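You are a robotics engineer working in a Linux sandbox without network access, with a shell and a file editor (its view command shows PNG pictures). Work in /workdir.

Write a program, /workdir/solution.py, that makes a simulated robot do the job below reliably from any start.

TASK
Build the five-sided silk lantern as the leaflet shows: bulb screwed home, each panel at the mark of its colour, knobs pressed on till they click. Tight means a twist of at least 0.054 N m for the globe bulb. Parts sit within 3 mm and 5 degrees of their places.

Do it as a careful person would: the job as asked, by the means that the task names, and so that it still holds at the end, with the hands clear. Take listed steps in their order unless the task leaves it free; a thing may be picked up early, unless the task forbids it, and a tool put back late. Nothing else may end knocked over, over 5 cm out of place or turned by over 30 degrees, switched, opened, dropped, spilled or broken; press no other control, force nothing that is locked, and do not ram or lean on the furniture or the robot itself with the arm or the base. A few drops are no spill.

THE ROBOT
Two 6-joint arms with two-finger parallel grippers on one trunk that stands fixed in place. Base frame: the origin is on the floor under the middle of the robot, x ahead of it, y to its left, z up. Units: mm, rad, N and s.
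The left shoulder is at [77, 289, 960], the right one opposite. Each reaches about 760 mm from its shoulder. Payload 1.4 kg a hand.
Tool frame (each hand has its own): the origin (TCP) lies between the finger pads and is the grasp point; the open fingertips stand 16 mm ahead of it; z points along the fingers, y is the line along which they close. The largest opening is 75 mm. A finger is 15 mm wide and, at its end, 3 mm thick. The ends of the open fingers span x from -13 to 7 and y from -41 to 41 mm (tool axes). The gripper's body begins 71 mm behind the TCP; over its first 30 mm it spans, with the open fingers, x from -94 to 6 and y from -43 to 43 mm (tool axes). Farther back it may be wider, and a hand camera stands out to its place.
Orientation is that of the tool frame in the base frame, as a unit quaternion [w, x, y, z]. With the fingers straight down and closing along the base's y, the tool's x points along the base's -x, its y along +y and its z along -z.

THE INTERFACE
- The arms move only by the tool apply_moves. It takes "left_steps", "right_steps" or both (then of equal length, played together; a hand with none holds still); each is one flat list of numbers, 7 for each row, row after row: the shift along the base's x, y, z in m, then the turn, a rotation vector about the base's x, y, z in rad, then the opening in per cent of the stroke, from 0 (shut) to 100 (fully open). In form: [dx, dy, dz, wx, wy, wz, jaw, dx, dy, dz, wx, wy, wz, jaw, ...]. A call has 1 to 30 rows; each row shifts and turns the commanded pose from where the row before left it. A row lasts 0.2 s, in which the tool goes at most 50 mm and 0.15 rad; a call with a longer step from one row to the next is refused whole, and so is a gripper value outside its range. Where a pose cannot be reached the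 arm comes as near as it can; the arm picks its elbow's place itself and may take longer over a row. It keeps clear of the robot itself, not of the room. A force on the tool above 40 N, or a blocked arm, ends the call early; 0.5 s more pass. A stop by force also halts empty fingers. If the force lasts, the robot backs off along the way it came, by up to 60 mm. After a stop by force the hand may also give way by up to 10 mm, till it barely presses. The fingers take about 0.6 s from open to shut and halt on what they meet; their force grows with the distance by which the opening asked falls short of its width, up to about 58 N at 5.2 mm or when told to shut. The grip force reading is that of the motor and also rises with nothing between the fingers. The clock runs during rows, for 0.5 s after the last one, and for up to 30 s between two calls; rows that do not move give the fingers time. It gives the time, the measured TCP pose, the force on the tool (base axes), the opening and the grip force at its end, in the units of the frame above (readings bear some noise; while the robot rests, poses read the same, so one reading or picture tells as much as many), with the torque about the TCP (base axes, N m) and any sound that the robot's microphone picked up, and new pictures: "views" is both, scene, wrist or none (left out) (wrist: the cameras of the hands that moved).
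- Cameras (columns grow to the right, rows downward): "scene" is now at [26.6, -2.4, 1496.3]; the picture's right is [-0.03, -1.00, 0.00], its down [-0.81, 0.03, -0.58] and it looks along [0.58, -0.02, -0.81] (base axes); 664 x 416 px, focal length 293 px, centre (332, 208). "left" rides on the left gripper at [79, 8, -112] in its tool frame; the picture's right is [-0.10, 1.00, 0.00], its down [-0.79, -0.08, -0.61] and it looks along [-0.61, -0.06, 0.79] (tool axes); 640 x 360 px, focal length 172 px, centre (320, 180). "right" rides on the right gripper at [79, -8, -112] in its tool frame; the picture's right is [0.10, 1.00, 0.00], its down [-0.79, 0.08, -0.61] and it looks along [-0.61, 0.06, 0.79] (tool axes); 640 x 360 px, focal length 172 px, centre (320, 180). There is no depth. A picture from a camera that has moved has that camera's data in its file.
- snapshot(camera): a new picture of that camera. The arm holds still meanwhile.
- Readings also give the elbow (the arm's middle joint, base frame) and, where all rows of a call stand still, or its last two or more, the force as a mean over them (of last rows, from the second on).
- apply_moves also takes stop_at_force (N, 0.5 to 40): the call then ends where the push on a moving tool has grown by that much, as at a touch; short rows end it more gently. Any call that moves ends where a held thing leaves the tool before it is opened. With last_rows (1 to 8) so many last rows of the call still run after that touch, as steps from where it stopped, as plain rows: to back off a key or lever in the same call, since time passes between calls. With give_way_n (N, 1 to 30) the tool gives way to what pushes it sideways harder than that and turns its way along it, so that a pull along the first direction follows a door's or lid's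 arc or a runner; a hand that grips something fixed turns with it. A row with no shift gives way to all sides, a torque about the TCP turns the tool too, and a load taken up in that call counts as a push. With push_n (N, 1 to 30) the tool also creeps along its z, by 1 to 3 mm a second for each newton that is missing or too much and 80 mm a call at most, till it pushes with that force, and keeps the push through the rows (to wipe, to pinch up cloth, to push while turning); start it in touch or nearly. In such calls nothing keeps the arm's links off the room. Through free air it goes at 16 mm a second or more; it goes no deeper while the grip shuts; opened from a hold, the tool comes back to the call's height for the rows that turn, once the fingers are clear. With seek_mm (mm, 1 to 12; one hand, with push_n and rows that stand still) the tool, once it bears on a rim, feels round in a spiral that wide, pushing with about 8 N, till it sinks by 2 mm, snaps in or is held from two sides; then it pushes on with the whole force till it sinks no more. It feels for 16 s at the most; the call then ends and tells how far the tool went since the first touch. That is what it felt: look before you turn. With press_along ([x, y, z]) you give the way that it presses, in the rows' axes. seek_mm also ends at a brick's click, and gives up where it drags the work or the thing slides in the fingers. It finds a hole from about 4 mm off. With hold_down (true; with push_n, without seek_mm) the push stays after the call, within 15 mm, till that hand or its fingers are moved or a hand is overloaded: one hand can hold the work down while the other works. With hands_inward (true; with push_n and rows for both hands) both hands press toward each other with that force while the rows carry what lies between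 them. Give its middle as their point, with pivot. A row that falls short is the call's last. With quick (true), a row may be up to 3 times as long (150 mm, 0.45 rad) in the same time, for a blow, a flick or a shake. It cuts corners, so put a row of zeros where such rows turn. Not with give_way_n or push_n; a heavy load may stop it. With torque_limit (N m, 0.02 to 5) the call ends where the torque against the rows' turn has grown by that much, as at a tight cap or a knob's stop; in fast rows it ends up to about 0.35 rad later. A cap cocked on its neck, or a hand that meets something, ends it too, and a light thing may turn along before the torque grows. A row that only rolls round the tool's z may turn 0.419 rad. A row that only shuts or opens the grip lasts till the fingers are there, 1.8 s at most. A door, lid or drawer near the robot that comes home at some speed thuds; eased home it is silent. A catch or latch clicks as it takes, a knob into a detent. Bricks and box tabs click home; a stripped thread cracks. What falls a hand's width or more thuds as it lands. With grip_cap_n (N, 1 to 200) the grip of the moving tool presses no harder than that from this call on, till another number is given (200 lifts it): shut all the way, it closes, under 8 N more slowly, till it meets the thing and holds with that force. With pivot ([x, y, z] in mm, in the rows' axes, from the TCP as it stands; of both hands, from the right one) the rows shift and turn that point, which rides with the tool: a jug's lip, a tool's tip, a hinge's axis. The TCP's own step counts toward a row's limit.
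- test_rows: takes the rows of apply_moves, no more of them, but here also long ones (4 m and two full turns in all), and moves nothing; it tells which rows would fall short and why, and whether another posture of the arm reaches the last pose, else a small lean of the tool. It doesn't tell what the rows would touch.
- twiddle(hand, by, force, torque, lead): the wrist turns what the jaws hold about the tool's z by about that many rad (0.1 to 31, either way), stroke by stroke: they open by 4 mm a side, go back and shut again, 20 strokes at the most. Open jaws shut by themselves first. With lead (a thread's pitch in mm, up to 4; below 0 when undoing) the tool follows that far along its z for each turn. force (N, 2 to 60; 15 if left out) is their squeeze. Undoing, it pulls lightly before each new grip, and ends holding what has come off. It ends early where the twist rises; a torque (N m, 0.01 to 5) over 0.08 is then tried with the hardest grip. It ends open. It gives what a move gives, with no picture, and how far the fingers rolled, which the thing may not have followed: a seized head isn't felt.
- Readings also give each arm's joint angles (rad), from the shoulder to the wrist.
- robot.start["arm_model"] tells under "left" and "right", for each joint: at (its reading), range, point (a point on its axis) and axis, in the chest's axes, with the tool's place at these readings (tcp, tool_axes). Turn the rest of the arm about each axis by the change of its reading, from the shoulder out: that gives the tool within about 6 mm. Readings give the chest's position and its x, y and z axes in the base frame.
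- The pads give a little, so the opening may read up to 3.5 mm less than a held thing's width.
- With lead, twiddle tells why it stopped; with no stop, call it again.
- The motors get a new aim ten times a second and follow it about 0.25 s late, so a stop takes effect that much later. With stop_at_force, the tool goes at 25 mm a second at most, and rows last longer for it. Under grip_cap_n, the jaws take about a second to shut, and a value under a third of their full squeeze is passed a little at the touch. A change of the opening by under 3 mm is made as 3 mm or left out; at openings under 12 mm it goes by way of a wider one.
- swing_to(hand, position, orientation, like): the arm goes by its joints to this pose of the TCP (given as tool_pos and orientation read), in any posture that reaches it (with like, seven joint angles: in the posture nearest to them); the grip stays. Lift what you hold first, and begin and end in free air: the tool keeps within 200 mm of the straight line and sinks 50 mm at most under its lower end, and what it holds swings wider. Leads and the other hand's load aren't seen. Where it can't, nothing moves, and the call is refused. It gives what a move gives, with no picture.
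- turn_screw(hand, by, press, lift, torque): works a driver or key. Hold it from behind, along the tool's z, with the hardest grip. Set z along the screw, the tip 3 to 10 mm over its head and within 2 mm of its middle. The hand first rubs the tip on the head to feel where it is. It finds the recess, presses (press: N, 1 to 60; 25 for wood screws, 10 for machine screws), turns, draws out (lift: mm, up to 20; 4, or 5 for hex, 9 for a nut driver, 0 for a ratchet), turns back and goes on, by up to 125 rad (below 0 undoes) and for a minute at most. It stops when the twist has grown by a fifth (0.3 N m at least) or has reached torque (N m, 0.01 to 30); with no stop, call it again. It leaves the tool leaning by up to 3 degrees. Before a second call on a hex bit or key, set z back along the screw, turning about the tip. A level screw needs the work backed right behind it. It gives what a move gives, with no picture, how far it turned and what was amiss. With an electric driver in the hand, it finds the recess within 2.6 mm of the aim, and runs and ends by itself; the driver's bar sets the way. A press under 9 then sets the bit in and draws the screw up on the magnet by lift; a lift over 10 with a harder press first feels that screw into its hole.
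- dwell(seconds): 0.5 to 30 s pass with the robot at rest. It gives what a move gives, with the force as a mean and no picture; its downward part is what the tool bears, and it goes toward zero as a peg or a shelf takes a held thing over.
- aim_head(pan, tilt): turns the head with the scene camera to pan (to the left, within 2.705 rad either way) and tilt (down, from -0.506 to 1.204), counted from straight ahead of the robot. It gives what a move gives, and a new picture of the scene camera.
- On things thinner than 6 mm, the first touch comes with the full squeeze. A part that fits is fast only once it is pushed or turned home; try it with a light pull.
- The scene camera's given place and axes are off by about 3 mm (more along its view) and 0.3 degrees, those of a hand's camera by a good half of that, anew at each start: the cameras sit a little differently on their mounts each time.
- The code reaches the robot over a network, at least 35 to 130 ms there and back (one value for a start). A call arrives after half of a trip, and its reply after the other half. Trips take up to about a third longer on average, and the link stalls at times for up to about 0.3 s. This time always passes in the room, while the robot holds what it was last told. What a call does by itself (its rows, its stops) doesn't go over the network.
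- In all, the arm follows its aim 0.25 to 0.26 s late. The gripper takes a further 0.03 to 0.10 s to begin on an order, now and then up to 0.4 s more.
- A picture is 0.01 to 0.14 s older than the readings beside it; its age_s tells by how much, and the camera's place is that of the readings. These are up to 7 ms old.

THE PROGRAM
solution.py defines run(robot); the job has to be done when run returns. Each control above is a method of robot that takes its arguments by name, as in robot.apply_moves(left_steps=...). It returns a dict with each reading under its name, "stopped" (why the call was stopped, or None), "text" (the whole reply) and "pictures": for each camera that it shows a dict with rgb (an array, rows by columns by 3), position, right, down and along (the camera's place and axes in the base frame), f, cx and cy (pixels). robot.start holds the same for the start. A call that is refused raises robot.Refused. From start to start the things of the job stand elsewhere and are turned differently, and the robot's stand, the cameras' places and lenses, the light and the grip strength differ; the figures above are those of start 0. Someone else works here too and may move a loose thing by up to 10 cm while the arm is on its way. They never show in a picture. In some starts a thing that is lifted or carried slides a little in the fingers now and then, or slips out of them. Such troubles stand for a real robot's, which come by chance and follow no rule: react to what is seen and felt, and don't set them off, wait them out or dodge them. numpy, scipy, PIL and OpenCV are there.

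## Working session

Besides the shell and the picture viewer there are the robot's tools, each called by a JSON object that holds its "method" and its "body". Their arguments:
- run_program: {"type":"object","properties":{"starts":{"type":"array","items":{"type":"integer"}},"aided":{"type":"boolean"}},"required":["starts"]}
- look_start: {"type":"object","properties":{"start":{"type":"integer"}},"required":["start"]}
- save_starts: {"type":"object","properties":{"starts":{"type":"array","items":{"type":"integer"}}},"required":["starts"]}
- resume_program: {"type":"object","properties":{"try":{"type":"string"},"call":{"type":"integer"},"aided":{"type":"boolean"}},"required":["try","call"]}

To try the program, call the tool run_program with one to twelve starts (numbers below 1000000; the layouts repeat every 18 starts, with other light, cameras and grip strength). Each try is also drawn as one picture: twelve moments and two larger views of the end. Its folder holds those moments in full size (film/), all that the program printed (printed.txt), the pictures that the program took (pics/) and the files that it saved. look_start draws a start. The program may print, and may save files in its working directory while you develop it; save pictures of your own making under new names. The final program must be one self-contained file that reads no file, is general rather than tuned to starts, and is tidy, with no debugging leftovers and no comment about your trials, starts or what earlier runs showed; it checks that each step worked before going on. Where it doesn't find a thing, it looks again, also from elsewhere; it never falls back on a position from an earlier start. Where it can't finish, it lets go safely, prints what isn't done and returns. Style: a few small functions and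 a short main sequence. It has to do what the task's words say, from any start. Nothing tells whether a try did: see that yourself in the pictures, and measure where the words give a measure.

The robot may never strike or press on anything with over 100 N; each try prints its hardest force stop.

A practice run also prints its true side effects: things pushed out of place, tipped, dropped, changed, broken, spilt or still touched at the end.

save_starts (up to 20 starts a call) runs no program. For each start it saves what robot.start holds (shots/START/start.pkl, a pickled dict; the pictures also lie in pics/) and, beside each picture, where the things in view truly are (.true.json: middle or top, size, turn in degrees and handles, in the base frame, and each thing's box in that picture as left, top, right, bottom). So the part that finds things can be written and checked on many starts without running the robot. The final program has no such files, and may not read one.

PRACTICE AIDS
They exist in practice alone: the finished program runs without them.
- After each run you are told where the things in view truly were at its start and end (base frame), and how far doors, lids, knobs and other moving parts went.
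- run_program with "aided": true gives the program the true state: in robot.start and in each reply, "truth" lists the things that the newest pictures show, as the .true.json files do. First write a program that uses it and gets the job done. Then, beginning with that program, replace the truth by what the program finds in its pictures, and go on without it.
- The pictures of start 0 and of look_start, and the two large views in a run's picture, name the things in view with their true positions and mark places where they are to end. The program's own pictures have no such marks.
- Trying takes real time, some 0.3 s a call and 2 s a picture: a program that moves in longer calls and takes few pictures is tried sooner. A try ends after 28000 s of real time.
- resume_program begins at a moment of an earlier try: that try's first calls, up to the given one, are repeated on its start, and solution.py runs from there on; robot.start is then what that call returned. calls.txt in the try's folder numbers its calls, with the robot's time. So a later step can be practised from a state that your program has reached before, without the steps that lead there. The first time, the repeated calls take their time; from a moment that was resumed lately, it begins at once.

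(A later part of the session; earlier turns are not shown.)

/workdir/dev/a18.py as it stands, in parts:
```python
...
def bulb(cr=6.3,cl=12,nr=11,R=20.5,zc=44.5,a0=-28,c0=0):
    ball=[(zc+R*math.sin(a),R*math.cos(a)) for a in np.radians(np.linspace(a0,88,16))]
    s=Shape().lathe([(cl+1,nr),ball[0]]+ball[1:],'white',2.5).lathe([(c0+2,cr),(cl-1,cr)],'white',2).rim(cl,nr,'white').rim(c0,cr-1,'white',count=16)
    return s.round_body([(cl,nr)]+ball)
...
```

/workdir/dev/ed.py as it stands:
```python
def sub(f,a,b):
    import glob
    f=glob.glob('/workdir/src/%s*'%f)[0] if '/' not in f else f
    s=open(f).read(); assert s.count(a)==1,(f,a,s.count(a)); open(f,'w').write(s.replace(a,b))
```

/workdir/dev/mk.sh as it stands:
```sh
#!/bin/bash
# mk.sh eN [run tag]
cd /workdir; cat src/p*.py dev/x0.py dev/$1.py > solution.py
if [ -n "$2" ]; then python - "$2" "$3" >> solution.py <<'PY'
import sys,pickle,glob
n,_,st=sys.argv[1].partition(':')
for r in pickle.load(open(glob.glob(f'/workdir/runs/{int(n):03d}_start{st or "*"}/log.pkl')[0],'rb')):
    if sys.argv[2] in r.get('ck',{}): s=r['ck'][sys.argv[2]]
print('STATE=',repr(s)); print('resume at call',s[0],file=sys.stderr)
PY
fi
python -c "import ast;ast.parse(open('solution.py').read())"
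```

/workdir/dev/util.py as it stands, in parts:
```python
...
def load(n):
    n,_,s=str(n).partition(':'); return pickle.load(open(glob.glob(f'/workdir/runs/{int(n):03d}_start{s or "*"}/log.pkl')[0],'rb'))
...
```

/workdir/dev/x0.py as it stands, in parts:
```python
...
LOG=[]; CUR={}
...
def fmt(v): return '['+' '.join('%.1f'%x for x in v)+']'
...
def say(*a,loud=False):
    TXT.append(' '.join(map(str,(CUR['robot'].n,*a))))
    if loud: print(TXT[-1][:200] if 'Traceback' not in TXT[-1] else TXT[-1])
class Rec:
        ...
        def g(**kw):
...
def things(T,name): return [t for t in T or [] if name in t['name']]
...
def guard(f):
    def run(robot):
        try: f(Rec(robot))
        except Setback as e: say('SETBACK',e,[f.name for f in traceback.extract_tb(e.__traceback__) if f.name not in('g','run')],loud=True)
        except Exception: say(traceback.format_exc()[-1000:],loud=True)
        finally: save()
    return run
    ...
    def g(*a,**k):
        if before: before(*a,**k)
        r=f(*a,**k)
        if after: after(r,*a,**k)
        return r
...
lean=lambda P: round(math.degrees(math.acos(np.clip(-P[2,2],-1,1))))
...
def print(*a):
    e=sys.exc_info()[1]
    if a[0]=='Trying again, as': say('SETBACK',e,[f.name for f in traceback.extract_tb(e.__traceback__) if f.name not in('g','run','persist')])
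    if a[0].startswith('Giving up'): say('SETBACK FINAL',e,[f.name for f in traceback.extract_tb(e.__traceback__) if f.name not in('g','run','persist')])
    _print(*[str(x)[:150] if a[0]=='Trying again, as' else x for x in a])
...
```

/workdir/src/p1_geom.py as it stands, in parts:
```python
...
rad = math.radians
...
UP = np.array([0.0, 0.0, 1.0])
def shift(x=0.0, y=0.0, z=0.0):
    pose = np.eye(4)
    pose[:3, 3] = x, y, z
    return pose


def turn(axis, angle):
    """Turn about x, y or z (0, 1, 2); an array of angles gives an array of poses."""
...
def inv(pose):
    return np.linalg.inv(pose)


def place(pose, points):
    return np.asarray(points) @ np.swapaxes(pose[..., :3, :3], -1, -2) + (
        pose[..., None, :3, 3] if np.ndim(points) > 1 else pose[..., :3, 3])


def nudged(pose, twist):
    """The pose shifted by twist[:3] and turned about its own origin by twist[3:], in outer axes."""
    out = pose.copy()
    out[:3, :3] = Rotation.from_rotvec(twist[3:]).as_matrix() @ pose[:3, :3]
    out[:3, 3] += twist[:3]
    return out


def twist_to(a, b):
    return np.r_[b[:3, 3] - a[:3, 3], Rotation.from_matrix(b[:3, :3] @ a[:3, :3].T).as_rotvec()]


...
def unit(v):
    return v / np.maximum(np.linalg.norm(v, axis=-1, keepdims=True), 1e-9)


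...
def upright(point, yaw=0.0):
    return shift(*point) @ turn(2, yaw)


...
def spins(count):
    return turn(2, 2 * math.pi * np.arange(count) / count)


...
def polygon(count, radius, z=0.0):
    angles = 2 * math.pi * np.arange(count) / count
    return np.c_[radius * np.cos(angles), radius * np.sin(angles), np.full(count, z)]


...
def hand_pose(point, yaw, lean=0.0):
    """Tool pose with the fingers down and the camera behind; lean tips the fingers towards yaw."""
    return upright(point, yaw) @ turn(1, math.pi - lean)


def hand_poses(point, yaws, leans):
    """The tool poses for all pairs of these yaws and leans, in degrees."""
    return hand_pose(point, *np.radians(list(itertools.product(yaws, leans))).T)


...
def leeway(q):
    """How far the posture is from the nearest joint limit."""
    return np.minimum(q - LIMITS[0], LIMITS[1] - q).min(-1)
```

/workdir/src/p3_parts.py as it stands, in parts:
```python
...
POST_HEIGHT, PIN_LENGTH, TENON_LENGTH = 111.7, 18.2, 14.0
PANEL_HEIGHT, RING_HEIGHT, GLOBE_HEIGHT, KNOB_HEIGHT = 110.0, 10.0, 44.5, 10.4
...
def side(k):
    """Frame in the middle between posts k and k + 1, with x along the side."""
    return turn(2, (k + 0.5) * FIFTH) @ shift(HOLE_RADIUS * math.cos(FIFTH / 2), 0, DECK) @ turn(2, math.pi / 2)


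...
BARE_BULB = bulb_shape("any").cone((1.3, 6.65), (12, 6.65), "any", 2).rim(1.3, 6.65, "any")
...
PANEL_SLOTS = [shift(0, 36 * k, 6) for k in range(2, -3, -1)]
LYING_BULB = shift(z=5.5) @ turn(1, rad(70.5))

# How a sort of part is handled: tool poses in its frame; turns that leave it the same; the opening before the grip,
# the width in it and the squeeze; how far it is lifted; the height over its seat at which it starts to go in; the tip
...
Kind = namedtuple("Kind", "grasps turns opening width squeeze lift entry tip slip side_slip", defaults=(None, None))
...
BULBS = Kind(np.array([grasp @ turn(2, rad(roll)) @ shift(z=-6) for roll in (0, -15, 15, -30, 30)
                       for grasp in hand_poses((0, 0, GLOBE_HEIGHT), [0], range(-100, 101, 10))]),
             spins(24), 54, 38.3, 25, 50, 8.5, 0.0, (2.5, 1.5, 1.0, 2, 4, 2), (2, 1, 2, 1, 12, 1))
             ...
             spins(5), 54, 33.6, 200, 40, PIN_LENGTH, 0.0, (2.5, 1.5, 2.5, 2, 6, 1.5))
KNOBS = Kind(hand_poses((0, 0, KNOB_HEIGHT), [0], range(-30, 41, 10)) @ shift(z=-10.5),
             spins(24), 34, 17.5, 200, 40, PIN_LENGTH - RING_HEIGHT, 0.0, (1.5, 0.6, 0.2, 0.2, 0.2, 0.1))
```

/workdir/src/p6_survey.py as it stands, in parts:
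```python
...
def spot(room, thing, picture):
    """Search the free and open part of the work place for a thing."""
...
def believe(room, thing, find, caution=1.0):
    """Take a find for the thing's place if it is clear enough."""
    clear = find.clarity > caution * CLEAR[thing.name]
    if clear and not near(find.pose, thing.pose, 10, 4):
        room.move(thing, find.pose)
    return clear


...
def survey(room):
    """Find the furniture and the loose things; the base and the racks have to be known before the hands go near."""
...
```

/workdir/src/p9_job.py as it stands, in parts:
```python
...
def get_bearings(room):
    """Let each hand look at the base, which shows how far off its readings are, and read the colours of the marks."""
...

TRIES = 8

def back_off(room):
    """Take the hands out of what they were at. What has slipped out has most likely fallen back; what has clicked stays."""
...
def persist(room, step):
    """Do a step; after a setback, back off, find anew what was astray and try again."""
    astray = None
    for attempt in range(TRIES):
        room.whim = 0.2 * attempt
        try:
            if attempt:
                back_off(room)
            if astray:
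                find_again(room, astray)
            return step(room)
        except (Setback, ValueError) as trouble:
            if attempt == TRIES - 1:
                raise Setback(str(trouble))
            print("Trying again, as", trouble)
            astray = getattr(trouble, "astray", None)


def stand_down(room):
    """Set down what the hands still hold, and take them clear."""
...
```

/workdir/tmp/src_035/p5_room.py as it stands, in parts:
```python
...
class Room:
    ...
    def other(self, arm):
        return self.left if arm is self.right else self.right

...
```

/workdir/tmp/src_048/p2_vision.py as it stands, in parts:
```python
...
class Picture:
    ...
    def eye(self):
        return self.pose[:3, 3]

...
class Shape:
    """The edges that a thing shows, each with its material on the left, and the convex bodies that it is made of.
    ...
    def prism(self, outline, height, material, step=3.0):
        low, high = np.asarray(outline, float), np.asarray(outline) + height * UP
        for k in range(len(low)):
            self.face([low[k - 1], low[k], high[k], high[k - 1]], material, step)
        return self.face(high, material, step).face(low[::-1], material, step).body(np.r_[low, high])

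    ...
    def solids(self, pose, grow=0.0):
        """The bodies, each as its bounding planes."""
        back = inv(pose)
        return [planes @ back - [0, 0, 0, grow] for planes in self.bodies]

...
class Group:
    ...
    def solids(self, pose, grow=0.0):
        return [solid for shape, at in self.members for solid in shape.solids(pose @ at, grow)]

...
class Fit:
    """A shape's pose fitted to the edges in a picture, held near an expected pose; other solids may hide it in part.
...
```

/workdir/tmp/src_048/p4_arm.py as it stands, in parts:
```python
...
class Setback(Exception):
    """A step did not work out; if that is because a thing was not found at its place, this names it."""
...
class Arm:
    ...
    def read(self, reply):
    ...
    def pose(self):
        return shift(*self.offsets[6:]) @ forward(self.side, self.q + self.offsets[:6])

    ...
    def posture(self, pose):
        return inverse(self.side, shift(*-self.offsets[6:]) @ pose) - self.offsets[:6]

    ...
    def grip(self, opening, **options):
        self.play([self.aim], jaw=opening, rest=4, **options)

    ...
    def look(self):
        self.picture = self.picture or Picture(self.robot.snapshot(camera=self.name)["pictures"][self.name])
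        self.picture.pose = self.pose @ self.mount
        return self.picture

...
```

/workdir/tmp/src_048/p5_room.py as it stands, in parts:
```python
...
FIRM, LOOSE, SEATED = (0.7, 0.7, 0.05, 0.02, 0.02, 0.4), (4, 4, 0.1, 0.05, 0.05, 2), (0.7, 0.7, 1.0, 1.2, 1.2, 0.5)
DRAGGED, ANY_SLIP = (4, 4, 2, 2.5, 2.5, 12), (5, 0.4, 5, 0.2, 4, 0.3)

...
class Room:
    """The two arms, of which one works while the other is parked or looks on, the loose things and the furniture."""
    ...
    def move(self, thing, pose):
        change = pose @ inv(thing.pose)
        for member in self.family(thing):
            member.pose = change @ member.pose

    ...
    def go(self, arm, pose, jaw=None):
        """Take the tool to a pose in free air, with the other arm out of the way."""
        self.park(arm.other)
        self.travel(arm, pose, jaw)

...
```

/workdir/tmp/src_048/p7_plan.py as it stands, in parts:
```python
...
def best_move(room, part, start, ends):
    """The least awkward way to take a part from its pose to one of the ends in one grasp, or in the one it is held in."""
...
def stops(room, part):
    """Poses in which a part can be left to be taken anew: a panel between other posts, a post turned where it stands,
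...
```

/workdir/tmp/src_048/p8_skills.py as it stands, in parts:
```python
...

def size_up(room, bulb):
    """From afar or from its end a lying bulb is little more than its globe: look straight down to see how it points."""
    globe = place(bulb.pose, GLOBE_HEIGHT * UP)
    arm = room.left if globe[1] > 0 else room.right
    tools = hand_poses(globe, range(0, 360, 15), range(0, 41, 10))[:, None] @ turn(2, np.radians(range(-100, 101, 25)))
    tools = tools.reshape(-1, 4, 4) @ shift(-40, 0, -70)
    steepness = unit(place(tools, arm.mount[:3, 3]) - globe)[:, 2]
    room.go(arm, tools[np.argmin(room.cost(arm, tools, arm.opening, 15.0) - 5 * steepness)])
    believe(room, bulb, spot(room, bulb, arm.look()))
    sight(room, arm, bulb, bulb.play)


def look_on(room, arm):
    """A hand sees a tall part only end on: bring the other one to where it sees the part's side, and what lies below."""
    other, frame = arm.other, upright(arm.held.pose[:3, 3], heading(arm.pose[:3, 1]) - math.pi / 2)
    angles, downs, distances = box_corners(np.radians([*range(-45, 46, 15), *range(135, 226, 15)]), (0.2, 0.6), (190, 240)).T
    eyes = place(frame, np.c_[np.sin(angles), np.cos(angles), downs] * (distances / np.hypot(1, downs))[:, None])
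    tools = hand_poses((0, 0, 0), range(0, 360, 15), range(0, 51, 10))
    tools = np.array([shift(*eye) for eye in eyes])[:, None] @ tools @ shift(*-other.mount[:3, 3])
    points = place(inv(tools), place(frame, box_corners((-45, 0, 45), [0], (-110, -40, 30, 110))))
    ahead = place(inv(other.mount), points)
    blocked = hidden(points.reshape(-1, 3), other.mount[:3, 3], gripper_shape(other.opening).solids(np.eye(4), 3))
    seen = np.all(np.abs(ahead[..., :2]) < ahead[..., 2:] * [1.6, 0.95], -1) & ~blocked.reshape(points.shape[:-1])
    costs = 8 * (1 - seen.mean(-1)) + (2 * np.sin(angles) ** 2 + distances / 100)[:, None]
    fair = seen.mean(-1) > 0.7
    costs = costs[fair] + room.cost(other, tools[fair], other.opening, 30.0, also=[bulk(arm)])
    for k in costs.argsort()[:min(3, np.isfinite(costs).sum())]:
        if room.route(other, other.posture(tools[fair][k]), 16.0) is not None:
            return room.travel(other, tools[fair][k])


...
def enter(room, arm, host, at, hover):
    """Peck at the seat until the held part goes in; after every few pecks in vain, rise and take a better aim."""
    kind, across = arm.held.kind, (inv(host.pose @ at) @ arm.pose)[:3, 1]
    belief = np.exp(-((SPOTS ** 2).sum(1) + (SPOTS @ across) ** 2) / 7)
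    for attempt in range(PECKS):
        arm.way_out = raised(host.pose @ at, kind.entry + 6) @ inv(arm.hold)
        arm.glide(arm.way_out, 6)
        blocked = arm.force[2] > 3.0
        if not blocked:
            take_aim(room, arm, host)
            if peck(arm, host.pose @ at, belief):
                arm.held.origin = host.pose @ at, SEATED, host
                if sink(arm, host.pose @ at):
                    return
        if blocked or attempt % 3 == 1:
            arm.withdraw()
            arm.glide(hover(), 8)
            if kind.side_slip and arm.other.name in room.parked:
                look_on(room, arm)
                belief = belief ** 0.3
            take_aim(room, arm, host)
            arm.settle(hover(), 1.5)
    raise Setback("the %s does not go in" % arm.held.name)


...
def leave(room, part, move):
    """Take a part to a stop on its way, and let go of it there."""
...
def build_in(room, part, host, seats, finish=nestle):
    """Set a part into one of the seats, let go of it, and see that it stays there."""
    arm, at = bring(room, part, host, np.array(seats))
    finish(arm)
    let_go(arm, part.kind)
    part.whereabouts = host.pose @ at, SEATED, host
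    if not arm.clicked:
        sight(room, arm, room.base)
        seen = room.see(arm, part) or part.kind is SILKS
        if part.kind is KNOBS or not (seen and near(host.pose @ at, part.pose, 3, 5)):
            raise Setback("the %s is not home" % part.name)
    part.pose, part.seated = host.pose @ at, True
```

View /workdir/tmp/a.png

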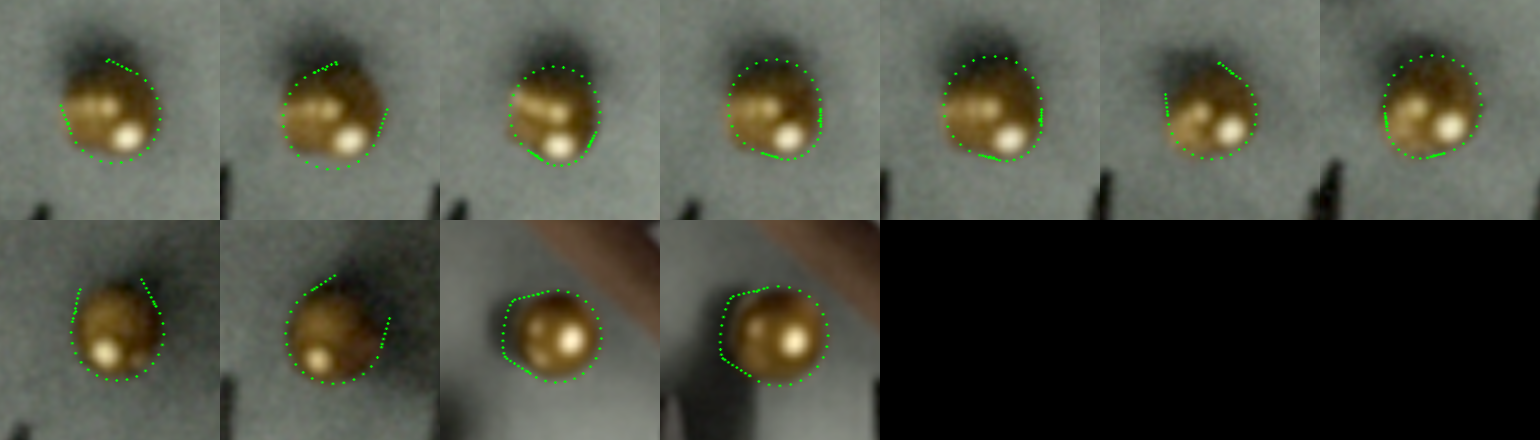

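```bash
cd /workdir/dev; cat > b6.py <<'E'
from util import *
import re
for run in '40:0 40:9 42:5 45:0 45:13 48:13 48:20 48:1 48:4 48:30'.split():
    n,s=run.split(':'); T=open('/workdir/runs/0%s_start%s/say.txt'%(n,s)).read().split('\n')
    k=[i for i,l in enumerate(T) if 'TAKE bulb' in l][0]; g=[l for l in T[k:] if 'gripped' in l][0]; n=int(g.split()[0]); L={r['n']:r for r in load(run)}
    a='left'; print(run,g[:90]); 
    print('    ',*['%s F%s o%s |'%(L[j][a+'_tool_pos'],L[j][a+'_wrist_force'][2],L[j][a+'_opening']) for j in range(n-2,n+1) if a+'_tool_pos' in L[j]])
E
python b6.py
```

```text
40:0 45   gripped 39.3 [0.5 0.0 6.9 -0.0 -0.1 -0.0] F [-1.9 -0.1 1.6]
     [566.1, 339.2, 770.8] F1.7 o54.0 | [566.9, 340.0, 770.8] F2.7 o54.0 | [568.9, 343.6, 768.7] F1.4 o39.3 |
40:9 39   gripped 39.3 [0.3 0.0 6.0 0.0 -0.5 -0.0] F [-1.5 -0.6 1.7]
     [515.9, 397.8, 770.6] F4.3 o54.0 | [515.9, 397.8, 770.6] F5.4 o54.0 | [515.7, 399.1, 767.6] F1.2 o39.3 |
42:5 46   gripped 40.7 [0.6 0.0 7.4 -0.0 0.1 0.0] F [0.2 -1.1 3.5]
     [459.6, 300.4, 777.7] F5.4 o54.0 | [459.5, 300.4, 777.6] F5.1 o54.0 | [456.5, 301.8, 773.1] F5.0 o40.7 |
45:0 69   gripped 39.3 [-0.6 -0.0 6.6 0.0 -0.2 -0.0] F [-2.8 0.1 1.4]
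     [567.8, 342.8, 771.2] F2.3 o54.0 | [567.9, 342.8, 771.2] F3.2 o54.0 | [570.8, 345.1, 770.5] F1.5 o39.3 |
45:13 47   gripped 39.2 [-1.8 -0.0 8.0 0.0 -0.5 0.0] F [-0.4 -0.9 2.1]
     [312.4, 293.9, 772.6] F7.5 o54.0 | [312.5, 293.9, 772.6] F8.2 o54.0 | [309.8, 300.6, 769.9] F1.8 o39.2 |
48:13 63   gripped 39.2 [-1.5 0.0 7.2 -0.0 -0.5 0.0] F [0.0 -0.8 1.8]
     [312.3, 295.3, 772.7] F6.8 o54.0 | [312.5, 295.3, 772.7] F7.6 o54.0 | [308.6, 300.8, 770.1] F1.0 o39.2 |
48:20 84   gripped 38.6 [0.1 -0.0 3.7 -0.0 -0.3 0.0] F [-0.1 -0.7 1.8]
     [437.1, 237.1, 767.5] F3.8 o53.9 | [437.0, 237.1, 767.5] F4.5 o53.9 | [437.2, 240.2, 765.9] F2.1 o38.6 |
48:1 78   gripped 39.4 [-1.6 -0.0 2.7 0.0 -0.2 -0.0] F [0.7 -1.1 3.1]
     [401.0, 306.7, 765.3] F4.1 o54.1 | [401.0, 306.7, 765.3] F5.0 o54.1 | [399.9, 309.3, 763.4] F3.3 o39.4 |
48:4 112   gripped 40.0 [-1.1 0.0 3.3 0.0 -0.6 -0.0] F [-1.7 -0.5 1.1]
     [494.3, 426.3, 757.9] F5.2 o53.2 | [494.4, 426.3, 757.9] F4.1 o53.2 | [496.7, 428.0, 756.7] F1.0 o40.0 |
48:30 86   gripped 39.2 [-0.2 0.0 -0.4 0.0 -0.0 -0.0] F [-1.1 -0.3 0.9]
     [434.8, 473.9, 764.2] F1.1 o53.3 | [436.7, 473.9, 764.7] F1.2 o53.3 | [437.5, 473.5, 765.0] F1.1 o39.2 |
```

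```bash
cd /workdir/dev; cat > t.py <<'E'
from ed import sub
sub('p3','HOLDER = Shape(plain=True).prism(polygon(20, 26.3), 13.5, "gold", 9).prism(polygon(20, 22.4), 18, "gold", 9)','HOLDER = Shape(plain=True).prism(polygon(20, 25.5), 15, "gold", 9)')
sub('p3','''BULBS = Kind(np.array([grasp @ turn(2, rad(roll)) @ shift(z=-6) for roll in (0, -15, 15, -30, 30)
                       for grasp in hand_poses((0, 0, GLOBE_HEIGHT), [0], range(-100, 101, 10))]),
             spins(24), 54, 38.3, 25, 50, 8.5, 0.0, (2.5, 1.5, 1.0, 2, 4, 2), (2, 1, 2, 1, 12, 1))''','''BULBS = Kind(np.array([hand_pose(GLOBE_HEIGHT * UP, 0, rad(lean)) @ turn(2, rad(roll)) @ shift(z=-6)
                       for roll in range(-30, 31, 15) for lean in range(-100, 101, 10) if abs(roll * lean) <= 1500]),
             spins(24), 54, 38.8, 25, 50, 8.5, 0.0, (2, 1, 1.5, 4, 2.5, 4), (2, 1, 2, 1, 12, 1))''')
sub('p8','''    error = twist_to(np.eye(4), inv(part.pose @ move.grasp) @ arm.pose)
    arm.grip(0, grip_cap_n=kind.squeeze)
''','''    arm.grip(0, grip_cap_n=kind.squeeze)
    error = twist_to(np.eye(4), inv(part.pose @ move.grasp) @ arm.pose)
''')
sub('p5','''        if part.kind is BULBS and looker is not arm:
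            starts = arm.pose @ turn(1, np.radians(range(-24, 25, 4))) @ arm.hold
            fits = [Fit(*scene, BARE_BULB, part.pose, doubt, start, (3, 2, 1.5, 1.5)) for start in starts]
''','''        if part.kind is BULBS:
            twists = np.linspace(0, 1.5, 50)[:, None] * self.random.multivariate_normal(np.zeros(6), doubt, 50)
            fits = [Fit(*scene, BARE_BULB, part.pose, doubt, nudged(part.pose, twist), (3, 2, 1.5, 1.5)) for twist in twists]
''')
sub('p5','''        postures = arm.posture(tools)
        cost = 1 + tools[..., 2, 2] + (0.06 / np.maximum(leeway(postures) - 0.05, 1e-6)) ** 2
''','''        postures, lean = arm.posture(tools), 1 + tools[..., 2, 2]
        cost = lean + (1.7 * lean) ** 6 + (0.06 / np.maximum(leeway(postures) - 0.05, 1e-6)) ** 2
''')
E
python t.py; cat dry.py dryall.sh a33.py
```

```text
# dry.py S..: whole job on an ideal kinematic robot, vision stubbed; checks logic and planning
from a33 import *
import util,traceback
class Dry:
    Refused=KeyError
    def __init__(s,room,start):
        s.room,s.start,s.n,s.turns=room,start,0,0; s.q={}; s.cmd={}; s.op={'left':75.,'right':75.}; s.worst=(99,'')
        for a in room.arms: s.q[a.name]=a.q.copy(); s.cmd[a.name]=forward(a.side,a.q)
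    def reply(s,**more):
        s.n+=1; r=dict(stopped=None,text='',heard='snap' if any(a.held and a.held.name=='knob' and a.push>5 for a in s.room.arms) else None,pictures=s.start['pictures'])
        for a in s.room.arms:
            q=s.q[a.name]; r.update({a.name+'_joint angles':np.insert(q,2,0),a.name+'_tool_pos':forward(a.side,q)[:3,3],a.name+'_opening':s.op[a.name],a.name+'_wrist_force':[0,0,0],a.name+'_wrist_torque':[0,0,.2*(s.turns>4)]})
        return r
    def apply_moves(s,**k):
        for a in s.room.arms:
            for row in np.reshape(k.get(a.name+'_steps',[]),(-1,7)):
                s.cmd[a.name]=nudged(s.cmd[a.name],row[:6]*[1e3,1e3,1e3,1,1,1]); aim=inverse(a.side,s.cmd[a.name])
                s.q[a.name]=np.clip(s.q[a.name],aim-.8*SLACK[1],aim-.8*SLACK[0]); s.op[a.name]=row[6]*.75
                if row[6]==0:
                    t=min((t for t in s.room.things if t.kind),key=lambda t:t.shape.distance(t.pose,(a.pose@shift(z=8))[None,:3,3])[0]) if not a.held else a.held
                    s.op[a.name]=t.kind.width
        if k.get('grip_cap_n')==8: s.turns+=1
        return s.reply()
    def swing_to(s,hand,like,**k):
        a=getattr(s.room,hand); s.q[hand]=np.delete(like,2); s.cmd[hand]=forward(a.side,s.q[hand]); return s.reply()
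    def snapshot(s,**k): return s.reply()
    def aim_head(s,**k): return s.reply()
def desc(m):
    l=lambda P: '%d'%round(math.degrees(math.acos(np.clip(-(P@m.grasp)[2,2],-1,1))))
    return '%s%.1f(%s>%s)'%(m.arm.name[0],m.cost,l(m.start),l(m.end))
def held(s,arm,*a): arm.hold_doubt=np.eye(6); return True
util.feel_table=lambda a: None; util.spot=lambda room,t,p: Find(1,t.pose); Arm.bear=lambda s,p: setattr(s,'clicked',s.clicked or p>5); Arm.calibrate=lambda s: None; Room.see=lambda *a,**k: True; Room.see_held=held
util.enter=lambda room,arm,host,at,h: (arm.glide(host.pose@at@inv(arm.hold),6),arm.settle(host.pose@at@inv(arm.hold),.5))
_take=util.take; OUT=[]
def take(room,part,m): OUT.append(part.name[:2]+':'+desc(m)); _take(room,part,m)
util.take=take
_r=Room.route
def route(s,arm,goal,margin):
    t=time.time(); r=_r(s,arm,goal,margin)
    if r is None: OUT.append('FAIL%d'%margin)
    elif time.time()-t>1.5 or len(r)>3: OUT.append('[%d,%.0fs]'%(len(r),time.time()-t))
    return r
Room.route=route
_sp=util.screwing_plan
def sp(room): r=_sp(room); OUT.append('screw:%s%d/%d'%(r[0].name[0],*r[1:])); return r
util.screwing_plan=sp
if __name__=='__main__':
  for s in map(int,sys.argv[1:]):
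    t=time.time(); room=saved_room(s); marks=room.marks; names=[p.name.split()[0] for p in room.panels]; d=Dry(room,room.robot.start); room.robot=room.left.robot=room.right.robot=d; room.parked=set(); OUT.clear()
    for p in room.panels: p.play=(0.5,1,0.3,3,0.2,1)
    ans=[marks,names]; util.matched=lambda v: ans.pop(0)
    for f in sum(JOB.values(),[])[1:]+[stand_down]:
        try: f(room)
        except Setback as e: OUT.append('!!%s %s'%(e,[f.name for f in traceback.extract_tb(e.__traceback__)][1:])); break
    print(s,*OUT,'calls',d.n,'%ds'%(time.time()-t),flush=True)
export OMP_NUM_THREADS=1; cd /workdir/dev
(python dry.py 0 1 2 3 4 5 6 7 8 > ../tmp/d1.txt 2>&1 &  python dry.py 9 10 11 12 13 14 15 16 17 > ../tmp/d2.txt 2>&1; wait); cat ../tmp/d1.txt ../tmp/d2.txt | sed -E 's/ [a-z]{2}:[lr]0\.[0-9]\([0-9>]*\)/./g' | cut -c1-520
from util import *
import util
class Fake:
    Refused=Exception
    def __init__(s,f):
        s.L=pickle.load(open(f,'rb')); s.start=s.L[0]; s.r=next(r for r in s.L if r['call']=='aim_head')
    def aim_head(s,**k): return s.r
def fake_room(f):
    room=Room(Fake(f)); room.parked={'left','right'}; return room
def saved_room(s):
    room=fake_room(f'/workdir/runs/021_start{s}/log.pkl'); d=pickle.load(open(f'/workdir/tmp/room{s}.pkl','rb')); room.leaflet=d['leaflet']; room.table=d['table']; room.furniture+=[Thing('leaflet',LEAFLET_STAND,room.leaflet),Thing("furniture", furniture_shape(), room.table)]; stock(room)
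    for t,(n,P) in zip(room.things,d['things']):
        t.name,t.pose=n,P
        if n.endswith(' panel'): t.shape=PANELS[n.split()[0]]
    room.marks=d['marks']; return room
if __name__=='__main__':
  ims=[]; _bf=util.best_fit
  def bf(*a,**k):
    f=_bf(*a,**k); sh.append('%.2f'%(f[0])); return f
  util.best_fit=bf
  for s in map(int,sys.argv[2:]):
    room=fake_room(glob.glob(f'/workdir/runs/{int(sys.argv[1]):03d}_start{s}/log.pkl')[0]); t=time.time(); sh=[]; survey(room); T=room.robot.r['truth']
    room.leaflet=room.furniture[1].pose; pickle.dump(dict(leaflet=room.leaflet,table=room.table,things=[(t.name,t.pose) for t in room.things],marks=room.marks),open(f'/workdir/tmp/room{s}.pkl','wb'))
    out=[]
    for th in room.things:
        c={'base':[10.13,0,30],'ring':[0,0,5],'bulb':[0,0,32.5],'post':[0,0,58],'knob':[0,0,10]}.get(th.name,[0,0,55])
        key=th.name.split()[0] if 'rack' not in th.name else 'xx'; tt=[x for x in T if key in x['name'] and (key!='bulb' or 'globe' in x['name'])]
        if tt and key not in('post','knob','ring'):
            d=min(np.linalg.norm(place(th.pose@r,np.array(c,float))[:2]-x['centre'][:2]) for x in tt for r in (spins(5) if key=='base' else spins(1))); out.append('%s%.0f'%(key[0:2],d))
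    tb=truth_base([x for x in T if 'base' in x['name']][0]); k0=round((heading(tb[:3,0])-heading(room.base.pose[:3,0]))/FIFTH)
    print(s,' '.join(sh),'|',' '.join(out),''.join(room.marks[(k+k0)%5][0] for k in range(5)),'%.0fs'%(time.time()-t))
    p=Picture(room.robot.r['pictures']['scene']); c=p.pixels(place(room.leaflet,np.array([-180.,-200,0])))
    ims.append(overlay(p,[(th.shape,th.pose,room.solids(th)) for th in room.things],2,(c[0]-130,c[1]-70,c[0]+130,c[1]+90),rad=4))
  sheet(ims,3,'/workdir/tmp/a%s.png'%sys.argv[2])
```

```bash
cd /workdir/dev; cat > t.py <<'E'
from ed import sub
sub('p3','''LYING_BULB = shift(z=5.5) @ turn(1, rad(70.5))
''','''LYING_BULB = shift(z=5.5) @ turn(1, rad(70.5))
LYING_KNOB = shift(z=9.7) @ turn(1, rad(81)) @ shift(z=-KNOB_HEIGHT)
''')
sub('p3','[0], range(-30, 41, 10)) @ shift(z=-10.5)','[0], range(-50, 61, 10)) @ shift(z=-10.5)')
sub('p5','''DRAGGED, ANY_SLIP = (4, 4, 2, 2.5, 2.5, 12), (5, 0.4, 5, 0.2, 4, 0.3)''','''DRAGGED, ASKEW, ANY_SLIP = (4, 4, 2, 2.5, 2.5, 12), (2, 2, 4, 4, 4, 2), (5, 0.4, 5, 0.2, 4, 0.3)''')
sub('p8','''def size_up(room, bulb):
    """From afar or from its end a lying bulb is little more than its globe: look straight down to see how it points."""
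    globe = place(bulb.pose, GLOBE_HEIGHT * UP)
    arm = room.left if globe[1] > 0 else room.right
    tools = hand_poses(globe, range(0, 360, 15), range(0, 41, 10))[:, None] @ turn(2, np.radians(range(-100, 101, 25)))
    tools = tools.reshape(-1, 4, 4) @ shift(-40, 0, -70)
    steepness = unit(place(tools, arm.mount[:3, 3]) - globe)[:, 2]
    room.go(arm, tools[np.argmin(room.cost(arm, tools, arm.opening, 15.0) - 5 * steepness)])
    believe(room, bulb, spot(room, bulb, arm.look()))
''','''def peer(room, point, offset):
    """Bring either hand's camera steeply over a point, which is to lie at this offset in the tool frame."""
    tools = hand_poses(point, range(0, 360, 15), range(0, 41, 10))[:, None] @ turn(2, np.radians(range(-100, 101, 25)))
    tools = tools.reshape(-1, 4, 4) @ inv(shift(*offset))
    costs = np.array([room.cost(arm, tools, arm.opening, 15.0) - 5 * unit(place(tools, arm.mount[:3, 3]) - point)[:, 2]
                      for arm in room.arms])
    which, k = np.unravel_index(costs.argmin(), costs.shape)
    room.go(room.arms[which], tools[k])
    return room.arms[which]


def size_up(room, bulb):
    """From afar or from its end a lying bulb is little more than its globe: look straight down to see how it points."""
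    arm = peer(room, place(bulb.pose, GLOBE_HEIGHT * UP), (40, 0, 70))
    believe(room, bulb, spot(room, bulb, arm.look()))
''')
sub('p8','''    """A hand sees a tall part only end on: bring the other one to where it sees the part's side, and what lies below."""''',
'''    """A hand sees a tall part only end on: bring the other one to a new place, from where it sees the part's side."""''')
sub('p8','''    costs = 8 * (1 - seen.mean(-1)) + (2 * np.sin(angles) ** 2 + distances / 100)[:, None]
''','''    stale = np.linalg.norm(eyes - place(other.pose, other.mount[:3, 3]), axis=1) < 80
    costs = 8 * (1 - seen.mean(-1)) + (2 * np.sin(angles) ** 2 + distances / 100 + 2 * stale)[:, None]
''')
sub('p8','''            if kind.side_slip and arm.other.name in room.parked:
''','''            if kind.side_slip:
''')
sub('p8','''            raise Setback("the %s is not home" % part.name)
''','''            part.play = ASKEW
            raise Setback("the %s is not home" % part.name)
''')
sub('p9','TRIES = 8','TRIES = 12')
sub('p9','room.whim = 0.2 * attempt','room.whim = 0.15 * attempt')
E
python t.py; cat e20.py; (bash dryall.sh) 2>&1
```

```text
def _after(r,room,f):
    if f.__name__.startswith(('set','screw','place')): report(room,f.__name__.split('_')[1])
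    checkpoint(room,'s%d'%CUR.setdefault('k',0)); CUR['k']+=1
    if f is place_base: say('  slid off by',fmt(twist_to(CUR['goal'],room.base.pose)*DEG),fmt(panel_costs(room,room.base.pose)))
    if f in (get_bearings,read_colours): say(room.marks,[p.name for p in room.panels])
    if f is stand_down: say('ALL DONE' if all(k.seated for k in room.knobs) else 'STOOD DOWN')
wrap('screwing_plan',None,lambda r,room: say('  screw',r[0].name,*r[1:]))
wrap('work_place',None,lambda r,room: (CUR.__setitem__('goal',r),say('  work place',fmt(r[:3,3]),fmt(twist_to(room.base.pose,r)*DEG),fmt(panel_costs(room,r)))))
wrap('size_up',lambda room,b: CUR.__setitem__('b',b.pose),lambda r,room,b: say('  size_up',fmt(twist_to(CUR['b'],b.pose)*DEG)))
wrap('take_aim',None,lambda r,room,arm,*a,**k: relp(arm,CUR['seat'](),'aimed') if CUR.get('seat') else None)
wrap('persist',None,_after)
run=guard(run)
0. screw:r0/80 po:r1.1(30>30)..... ye:r1.0(30>30) bl:r1.0(40>40)...... kn:l1.6(40>40). kn:r1.0(20>20) calls 261 23s
1.. screw:r0/80............ kn:l1.2(20>20)... calls 253 21s
2. screw:r0/80............... kn:r1.3(10>10) calls 246 25s
3. screw:r0/80.... [3,2s]....... kn:l1.3(20>20).. kn:r1.2(20>20). [2,2s] [3,2s] calls 247 28s
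4... screw:r0/80...... ye:r1.3(20>20) bl:r1.6(50>50)........ kn:r1.0(20>20) [3,2s] calls 279 63s
5.. screw:r0/80................ calls 256 53s
6. screw:r0/80............. kn:r1.2(20>20). kn:r1.2(20>20) calls 245 25s
7. screw:r0/80 po:r1.1(0>0)............ kn:l1.2(30>30).. calls 251 25s
8... screw:r0/80............... kn:r1.0(10>10) [2,3s] [3,3s] calls 268 45s
9. screw:r0/80.............. kn:l1.2(30>30).. calls 261 26s
10. screw:r0/80................ calls 251 26s
11.. screw:r0/80 po:r2.3(0>0)............... calls 262 26s
12.. screw:r0/80...... pu:r1.4(30>30)..... kn:l1.2(20>20).. kn:l1.2(20>20) calls 255 30s
13. screw:r0/80..... [3,2s]...... kn:l1.3(20>20). kn:r1.2(20>20).. calls 244 26s
14. screw:r0/80................ calls 249 25s
15 bu:l1.2(11>60) screw:r0/80.............. kn:r1.4(20>20) kn:r1.2(20>20) [3,2s] calls 246 28s
16. screw:r0/80 po:r1.9(0>0)..... bl:r1.0(40>40)...... kn:l1.2(30>30).. calls 251 26s
17.. screw:r10/80...... ye:l1.6(50>50)........ kn:l1.2(30>30) kn:r1.2(30>30) calls 274 52s
```

```bash
cd /workdir/dev; cat > e21.py <<'E'
def shots(room,thing,point,offset,n):
    for j in range(n):
        room.whim=0.8*(j>0)
        try:
            arm=peer(room,place(thing.pose,point),offset); P=thing.pose; pic=arm.look()
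            LOG[-1]['close']=dict(name=thing.name,pose=P,cam=pic.pose.copy(),others=room.solids(thing),arm=arm.name,tool=arm.pose)
            say('close',thing.name,arm.name,lean(arm.pose))
        except Setback as e: say('SETBACK',e,loud=True)
    room.whim=0
def run(robot):
    room=Room(robot); survey(room); get_bearings(room); rnd=np.random.default_rng(int(robot.start['left_wrist_force'][0]*10+100))
    for k,knob in enumerate(room.knobs[:4]):
        try:
            shots(room,knob,KNOB_HEIGHT*UP,(70,0,-25),2)
            moves=[best_move(room,knob,knob.pose,upright(stop[:3,3],yaw)@LYING_KNOB) for stop in stops(room,knob) for yaw in rnd.uniform(0,6.3,3)]
            say(fmt([m.cost for m in moves]),loud=True)
            leave(room,knob,min(moves,key=lambda m:m.cost))
            shots(room,knob,KNOB_HEIGHT*UP,(70,0,-25),3)
            say([(t['centre'],t.get('tilt')) for t in things(robot.truth,'knob')],loud=True)
        except Setback as e: say('SETBACK',e,loud=True); back_off(room)
    for post,a in zip(room.posts,(12,-25)):
        try:
            shots(room,post,POST_HEIGHT*UP,(70,0,-15),2)
            leave(room,post,best_move(room,post,post.pose,post.pose@turn(2,rad(a))))
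            shots(room,post,POST_HEIGHT*UP,(70,0,-15),2)
        except Setback as e: say('SETBACK',e,loud=True); back_off(room)
    stand_down(room)
run=guard(run)
E
./mk.sh e21
```

```text
(no output)
```

{"method": "run_program", "body": {"starts": [29,30,20], "aided": true}}

```text
start 29: the program ran to its end; ended at 420 s after 219 calls; force stops 1, the hardest at 40 N; side effects: none; picture: runs/049_start29/film.png
truly, at the start (base frame, mm): lantern base middle [490.0, -120.0, 770.0], turned -90.0 degrees; grooved post middle [549.0, -274.0, 816.0], turned 176.0 degrees; blue silk panel middle [339.0, -306.0, 801.0], turned 7.0 degrees; grooved post middle [546.0, -319.0, 816.0], turned 176.0 degrees; red silk panel middle [348.0, -382.0, 801.0], turned 7.0 degrees; grooved post middle [542.0, -364.0, 816.0], turned 176.0 degrees; yellow silk panel middle [335.0, -275.0, 801.0], turned 7.0 degrees; grooved post middle [539.0, -408.0, 816.0], turned 176.0 degrees; green silk panel middle [344.0, -347.0, 801.0], turned 7.0 degrees; grooved post middle [535.0, -453.0, 816.0], turned 176.0 degrees; purple silk panel middle [352.0, -414.0, 801.0], turned 7.0 degrees; five-sided crown ring middle [502.0, 89.0, 745.0], turned 178.0 degrees; globe bulb middle [537.0, 308.0, 756.0], turned 112.0 degrees; brass ball knob middle [367.0, 10.0, 750.0], turned 1.0 degrees; brass ball knob middle [327.0, -55.0, 750.0], turned -90.0 degrees; brass ball knob middle [347.0, 77.0, 750.0], turned 73.0 degrees
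truly, at the end (base frame, mm): lantern base middle [490.0, -120.0, 770.0], turned -90.0 degrees; grooved post middle [549.0, -275.0, 816.0], turned -173.0 degrees; blue silk panel middle [339.0, -306.0, 801.0], turned 7.0 degrees; grooved post middle [545.0, -319.0, 816.0], turned 151.0 degrees; red silk panel middle [348.0, -382.0, 801.0], turned 7.0 degrees; grooved post middle [542.0, -364.0, 816.0], turned 176.0 degrees; yellow silk panel middle [335.0, -275.0, 801.0], turned 7.0 degrees; grooved post middle [539.0, -408.0, 816.0], turned 176.0 degrees; green silk panel middle [344.0, -347.0, 801.0], turned 7.0 degrees; grooved post middle [535.0, -453.0, 816.0], turned 176.0 degrees; purple silk panel middle [352.0, -414.0, 801.0], turned 7.0 degrees; five-sided crown ring middle [521.0, 70.0, 745.0], turned 177.0 degrees; globe bulb middle [537.0, 308.0, 756.0], turned 112.0 degrees; brass ball knob middle [430.0, -1.0, 749.0], turned 94.0 degrees; brass ball knob middle [310.0, 41.0, 749.0], turned 175.0 degrees; brass ball knob middle [347.0, 77.0, 750.0], turned 73.0 degrees
16 [inf 12.2 inf 1.2 inf 1.2 1.2 2.9 1.2 1.2 1.3 inf]
52 [([367.0, 10.0, 750.0], 0), ([327.0, -55.0, 750.0], 0), ([347.0, 77.0, 750.0], 0)]
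58 [2.9 1.4 2.8 inf 1.2 8.1 2.7 2.7 2.7 8.1 1.2 inf]
94 [([367.0, 10.0, 750.0], 0), ([310.0, 41.0, 749.0], 81), ([347.0, 77.0, 750.0], 0)]
98 [inf 2.8 1.2 2.7 1.2 2.7 inf 1.2 1.2 inf inf 1.2]
131 [([430.0, -1.0, 749.0], 81), ([310.0, 41.0, 749.0], 81), ([347.0, 77.0, 750.0], 0)]
136 [3.1 1.3 inf 3.2 3.3 3.8 3.1 1.3 8.1 inf 1.3 3.5]
168   [apply_moves] stopped in row 7 (left hand): the force on the tool passed its limit at 40 N (the readings are from after the stop); the commanded pose is now the measured one stopped in row 7 (le
168 SETBACK the left arm was stopped: stopped in row 7 (left hand): the force on the tool passed its limit at 40 N (the readings are from after the stop); the commanded pose is now the measured one
173 [([430.0, -1.0, 749.0], 81), ([310.0, 41.0, 749.0], 81), ([347.0, 77.0, 750.0], 0)]

start 30: the program ran to its end; ended at 278 s after 149 calls; force stops 1, the hardest at 40 N; side effects: none; picture: runs/049_start30/film.png
truly, at the start (base frame, mm): lantern base middle [347.0, 73.0, 770.0], turned 2.0 degrees; grooved post middle [425.0, -71.0, 816.0], turned -172.0 degrees; blue silk panel middle [296.0, -148.0, 801.0], turned 14.0 degrees; grooved post middle [432.0, -116.0, 816.0], turned -172.0 degrees; red silk panel middle [315.0, -222.0, 801.0], turned 14.0 degrees; grooved post middle [438.0, -160.0, 816.0], turned -172.0 degrees; yellow silk panel middle [289.0, -118.0, 801.0], turned 14.0 degrees; grooved post middle [445.0, -205.0, 816.0], turned -172.0 degrees; green silk panel middle [306.0, -187.0, 801.0], turned 14.0 degrees; grooved post middle [451.0, -250.0, 816.0], turned -172.0 degrees; purple silk panel middle [323.0, -253.0, 801.0], turned 14.0 degrees; five-sided crown ring middle [391.0, 306.0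, 745.0], turned -179.0 degrees; globe bulb middle [450.0, 468.0, 756.0], turned -29.0 degrees; brass ball knob middle [203.0, 133.0, 750.0], turned 167.0 degrees; brass ball knob middle [241.0, 238.0, 750.0], turned -89.0 degrees; brass ball knob middle [193.0, 228.0, 750.0], turned -155.0 degrees
truly, at the end (base frame, mm): lantern base middle [295.0, -45.0, 770.0], turned -21.0 degrees; grooved post middle [426.0, -82.0, 816.0], turned -159.0 degrees; blue silk panel middle [272.0, -221.0, 801.0], turned 24.0 degrees; grooved post middle [433.0, -127.0, 816.0], turned 167.0 degrees; red silk panel middle [303.0, -286.0, 801.0], turned 24.0 degrees; grooved post middle [441.0, -172.0, 816.0], turned -169.0 degrees; yellow silk panel middle [260.0, -187.0, 801.0], turned 24.0 degrees; grooved post middle [449.0, -216.0, 816.0], turned -170.0 degrees; green silk panel middle [289.0, -253.0, 801.0], turned 24.0 degrees; grooved post middle [457.0, -260.0, 816.0], turned -171.0 degrees; purple silk panel middle [317.0, -319.0, 801.0], turned 24.0 degrees; five-sided crown ring middle [391.0, 306.0, 745.0], turned -179.0 degrees; globe bulb middle [450.0, 468.0, 756.0], turned -29.0 degrees; brass ball knob middle [226.0, 155.0, 750.0], turned 179.0 degrees; brass ball knob middle [241.0, 238.0, 750.0], turned -89.0 degrees; brass ball knob middle [193.0, 228.0, 750.0], turned -155.0 degrees
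15 [inf 8.1 8.2 inf 8.3 inf inf inf 8.5 inf inf 12.9]
33   [apply_moves]  left hand out of reach, approached as far as the arm can: row 14 (row 14: the arm would meet the robot's body; short by 22.0 mm and 0.052 rad)
33 SETBACK the left arm was stopped: out of reach
39 [8.8 inf inf inf inf inf 11.1 inf inf 8.8 inf inf]
43   [apply_moves]  left hand out of reach, approached as far as the arm can: row 2 (row 2: the arm can't take that pose from this posture; short by 9.0 mm and 0.0 rad)
43 SETBACK the left arm was stopped: out of reach
50 [inf inf 11.9 11.6 inf 8.7 inf 8.6 11.2 inf inf 8.1]
51   [apply_moves] stopped in row 21 (left hand): the force on the tool passed its limit at 40 N (the readings are from after the stop); the commanded pose is now the measured one stopped in row 21 (l
51 SETBACK the left arm was stopped: stopped in row 21 (left hand): the force on the tool passed its limit at 40 N (the readings are from after the stop); the commanded pose is now the measured one
57 [inf inf inf 8.5 8.4 12.2 inf inf 8.5 12.2 12.1 inf]
91 [([226.0, 155.0, 750.0], 0), ([241.0, 238.0, 750.0], 0), ([193.0, 228.0, 750.0], 0)]

start 20: the program ran to its end; ended at 447 s after 219 calls; force stops 1, the hardest at 40 N; side effects: none; picture: runs/049_start20/film.png
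truly, at the start (base frame, mm): lantern base middle [385.0, -187.0, 770.0], turned -173.0 degrees; grooved post middle [513.0, -349.0, 816.0], turned 180.0 degrees; blue silk panel middle [376.0, -417.0, 801.0], turned 1.0 degrees; grooved post middle [513.0, -394.0, 816.0], turned 180.0 degrees; red silk panel middle [377.0, -494.0, 801.0], turned 1.0 degrees; grooved post middle [512.0, -439.0, 816.0], turned 180.0 degrees; yellow silk panel middle [375.0, -386.0, 801.0], turned 1.0 degrees; grooved post middle [512.0, -484.0, 816.0], turned 180.0 degrees; green silk panel middle [376.0, -458.0, 801.0], turned 1.0 degrees; grooved post middle [512.0, -529.0, 816.0], turned 180.0 degrees; purple silk panel middle [378.0, -525.0, 801.0], turned 1.0 degrees; five-sided crown ring middle [462.0, 75.0, 745.0], turned -90.0 degrees; globe bulb middle [445.0, 250.0, 756.0], turned 75.0 degrees; brass ball knob middle [333.0, 23.0, 750.0], turned 107.0 degrees; brass ball knob middle [319.0, -32.0, 750.0], turned -75.0 degrees; brass ball knob middle [276.0, 38.0, 750.0], turned -139.0 degrees
truly, at the end (base frame, mm): lantern base middle [385.0, -187.0, 770.0], turned -173.0 degrees; grooved post middle [512.0, -350.0, 816.0], turned -168.0 degrees; blue silk panel middle [376.0, -417.0, 801.0], turned 1.0 degrees; grooved post middle [512.0, -393.0, 816.0], turned 155.0 degrees; red silk panel middle [377.0, -494.0, 801.0], turned 1.0 degrees; grooved post middle [513.0, -439.0, 816.0], turned 180.0 degrees; yellow silk panel middle [375.0, -386.0, 801.0], turned 1.0 degrees; grooved post middle [512.0, -484.0, 816.0], turned 180.0 degrees; green silk panel middle [376.0, -458.0, 801.0], turned 1.0 degrees; grooved post middle [512.0, -529.0, 816.0], turned 180.0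 degrees; purple silk panel middle [378.0, -525.0, 801.0], turned 1.0 degrees; five-sided crown ring middle [488.0, -1.0, 745.0], turned -100.0 degrees; globe bulb middle [445.0, 250.0, 756.0], turned 75.0 degrees; brass ball knob middle [339.0, 65.0, 749.0], turned -56.0 degrees; brass ball knob middle [294.0, -43.0, 749.0], turned -38.0 degrees; brass ball knob middle [276.0, 38.0, 750.0], turned -139.0 degrees
15 [8.2 inf inf 1.6 8.2 1.3 1.3 1.3 1.3 inf inf 8.2]
47   [apply_moves] stopped in row 9 (left hand): the force on the tool passed its limit at 40 N (the readings are from after the stop); the commanded pose is now the measured one stopped in row 9 (lef
47 SETBACK the left arm was stopped: stopped in row 9 (left hand): the force on the tool passed its limit at 40 N (the readings are from after the stop); the commanded pose is now the measured one
52 [([333.0, 23.0, 750.0], 0), ([319.0, -32.0, 750.0], 0), ([276.0, 38.0, 750.0], 0)]
58 [inf 8.5 8.3 4.7 inf 3.2 8.1 13.2 11.3 inf 3.2 4.7]
97 [([339.0, 65.0, 749.0], 81), ([319.0, -32.0, 750.0], 0), ([276.0, 38.0, 750.0], 0)]
102 [inf 3.0 3.3 12.1 12.5 8.1 3.1 11.1 8.1 11.6 8.3 8.1]
133 [([339.0, 65.0, 749.0], 81), ([294.0, -43.0, 749.0], 81), ([276.0, 38.0, 750.0], 0)]
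138 [3.5 inf 3.3 5.3 8.1 2.9 3.6 inf inf 12.0 3.0 3.4]
177 [([339.0, 65.0, 749.0], 81), ([294.0, -43.0, 749.0], 81), ([276.0, 38.0, 750.0], 0)]
```

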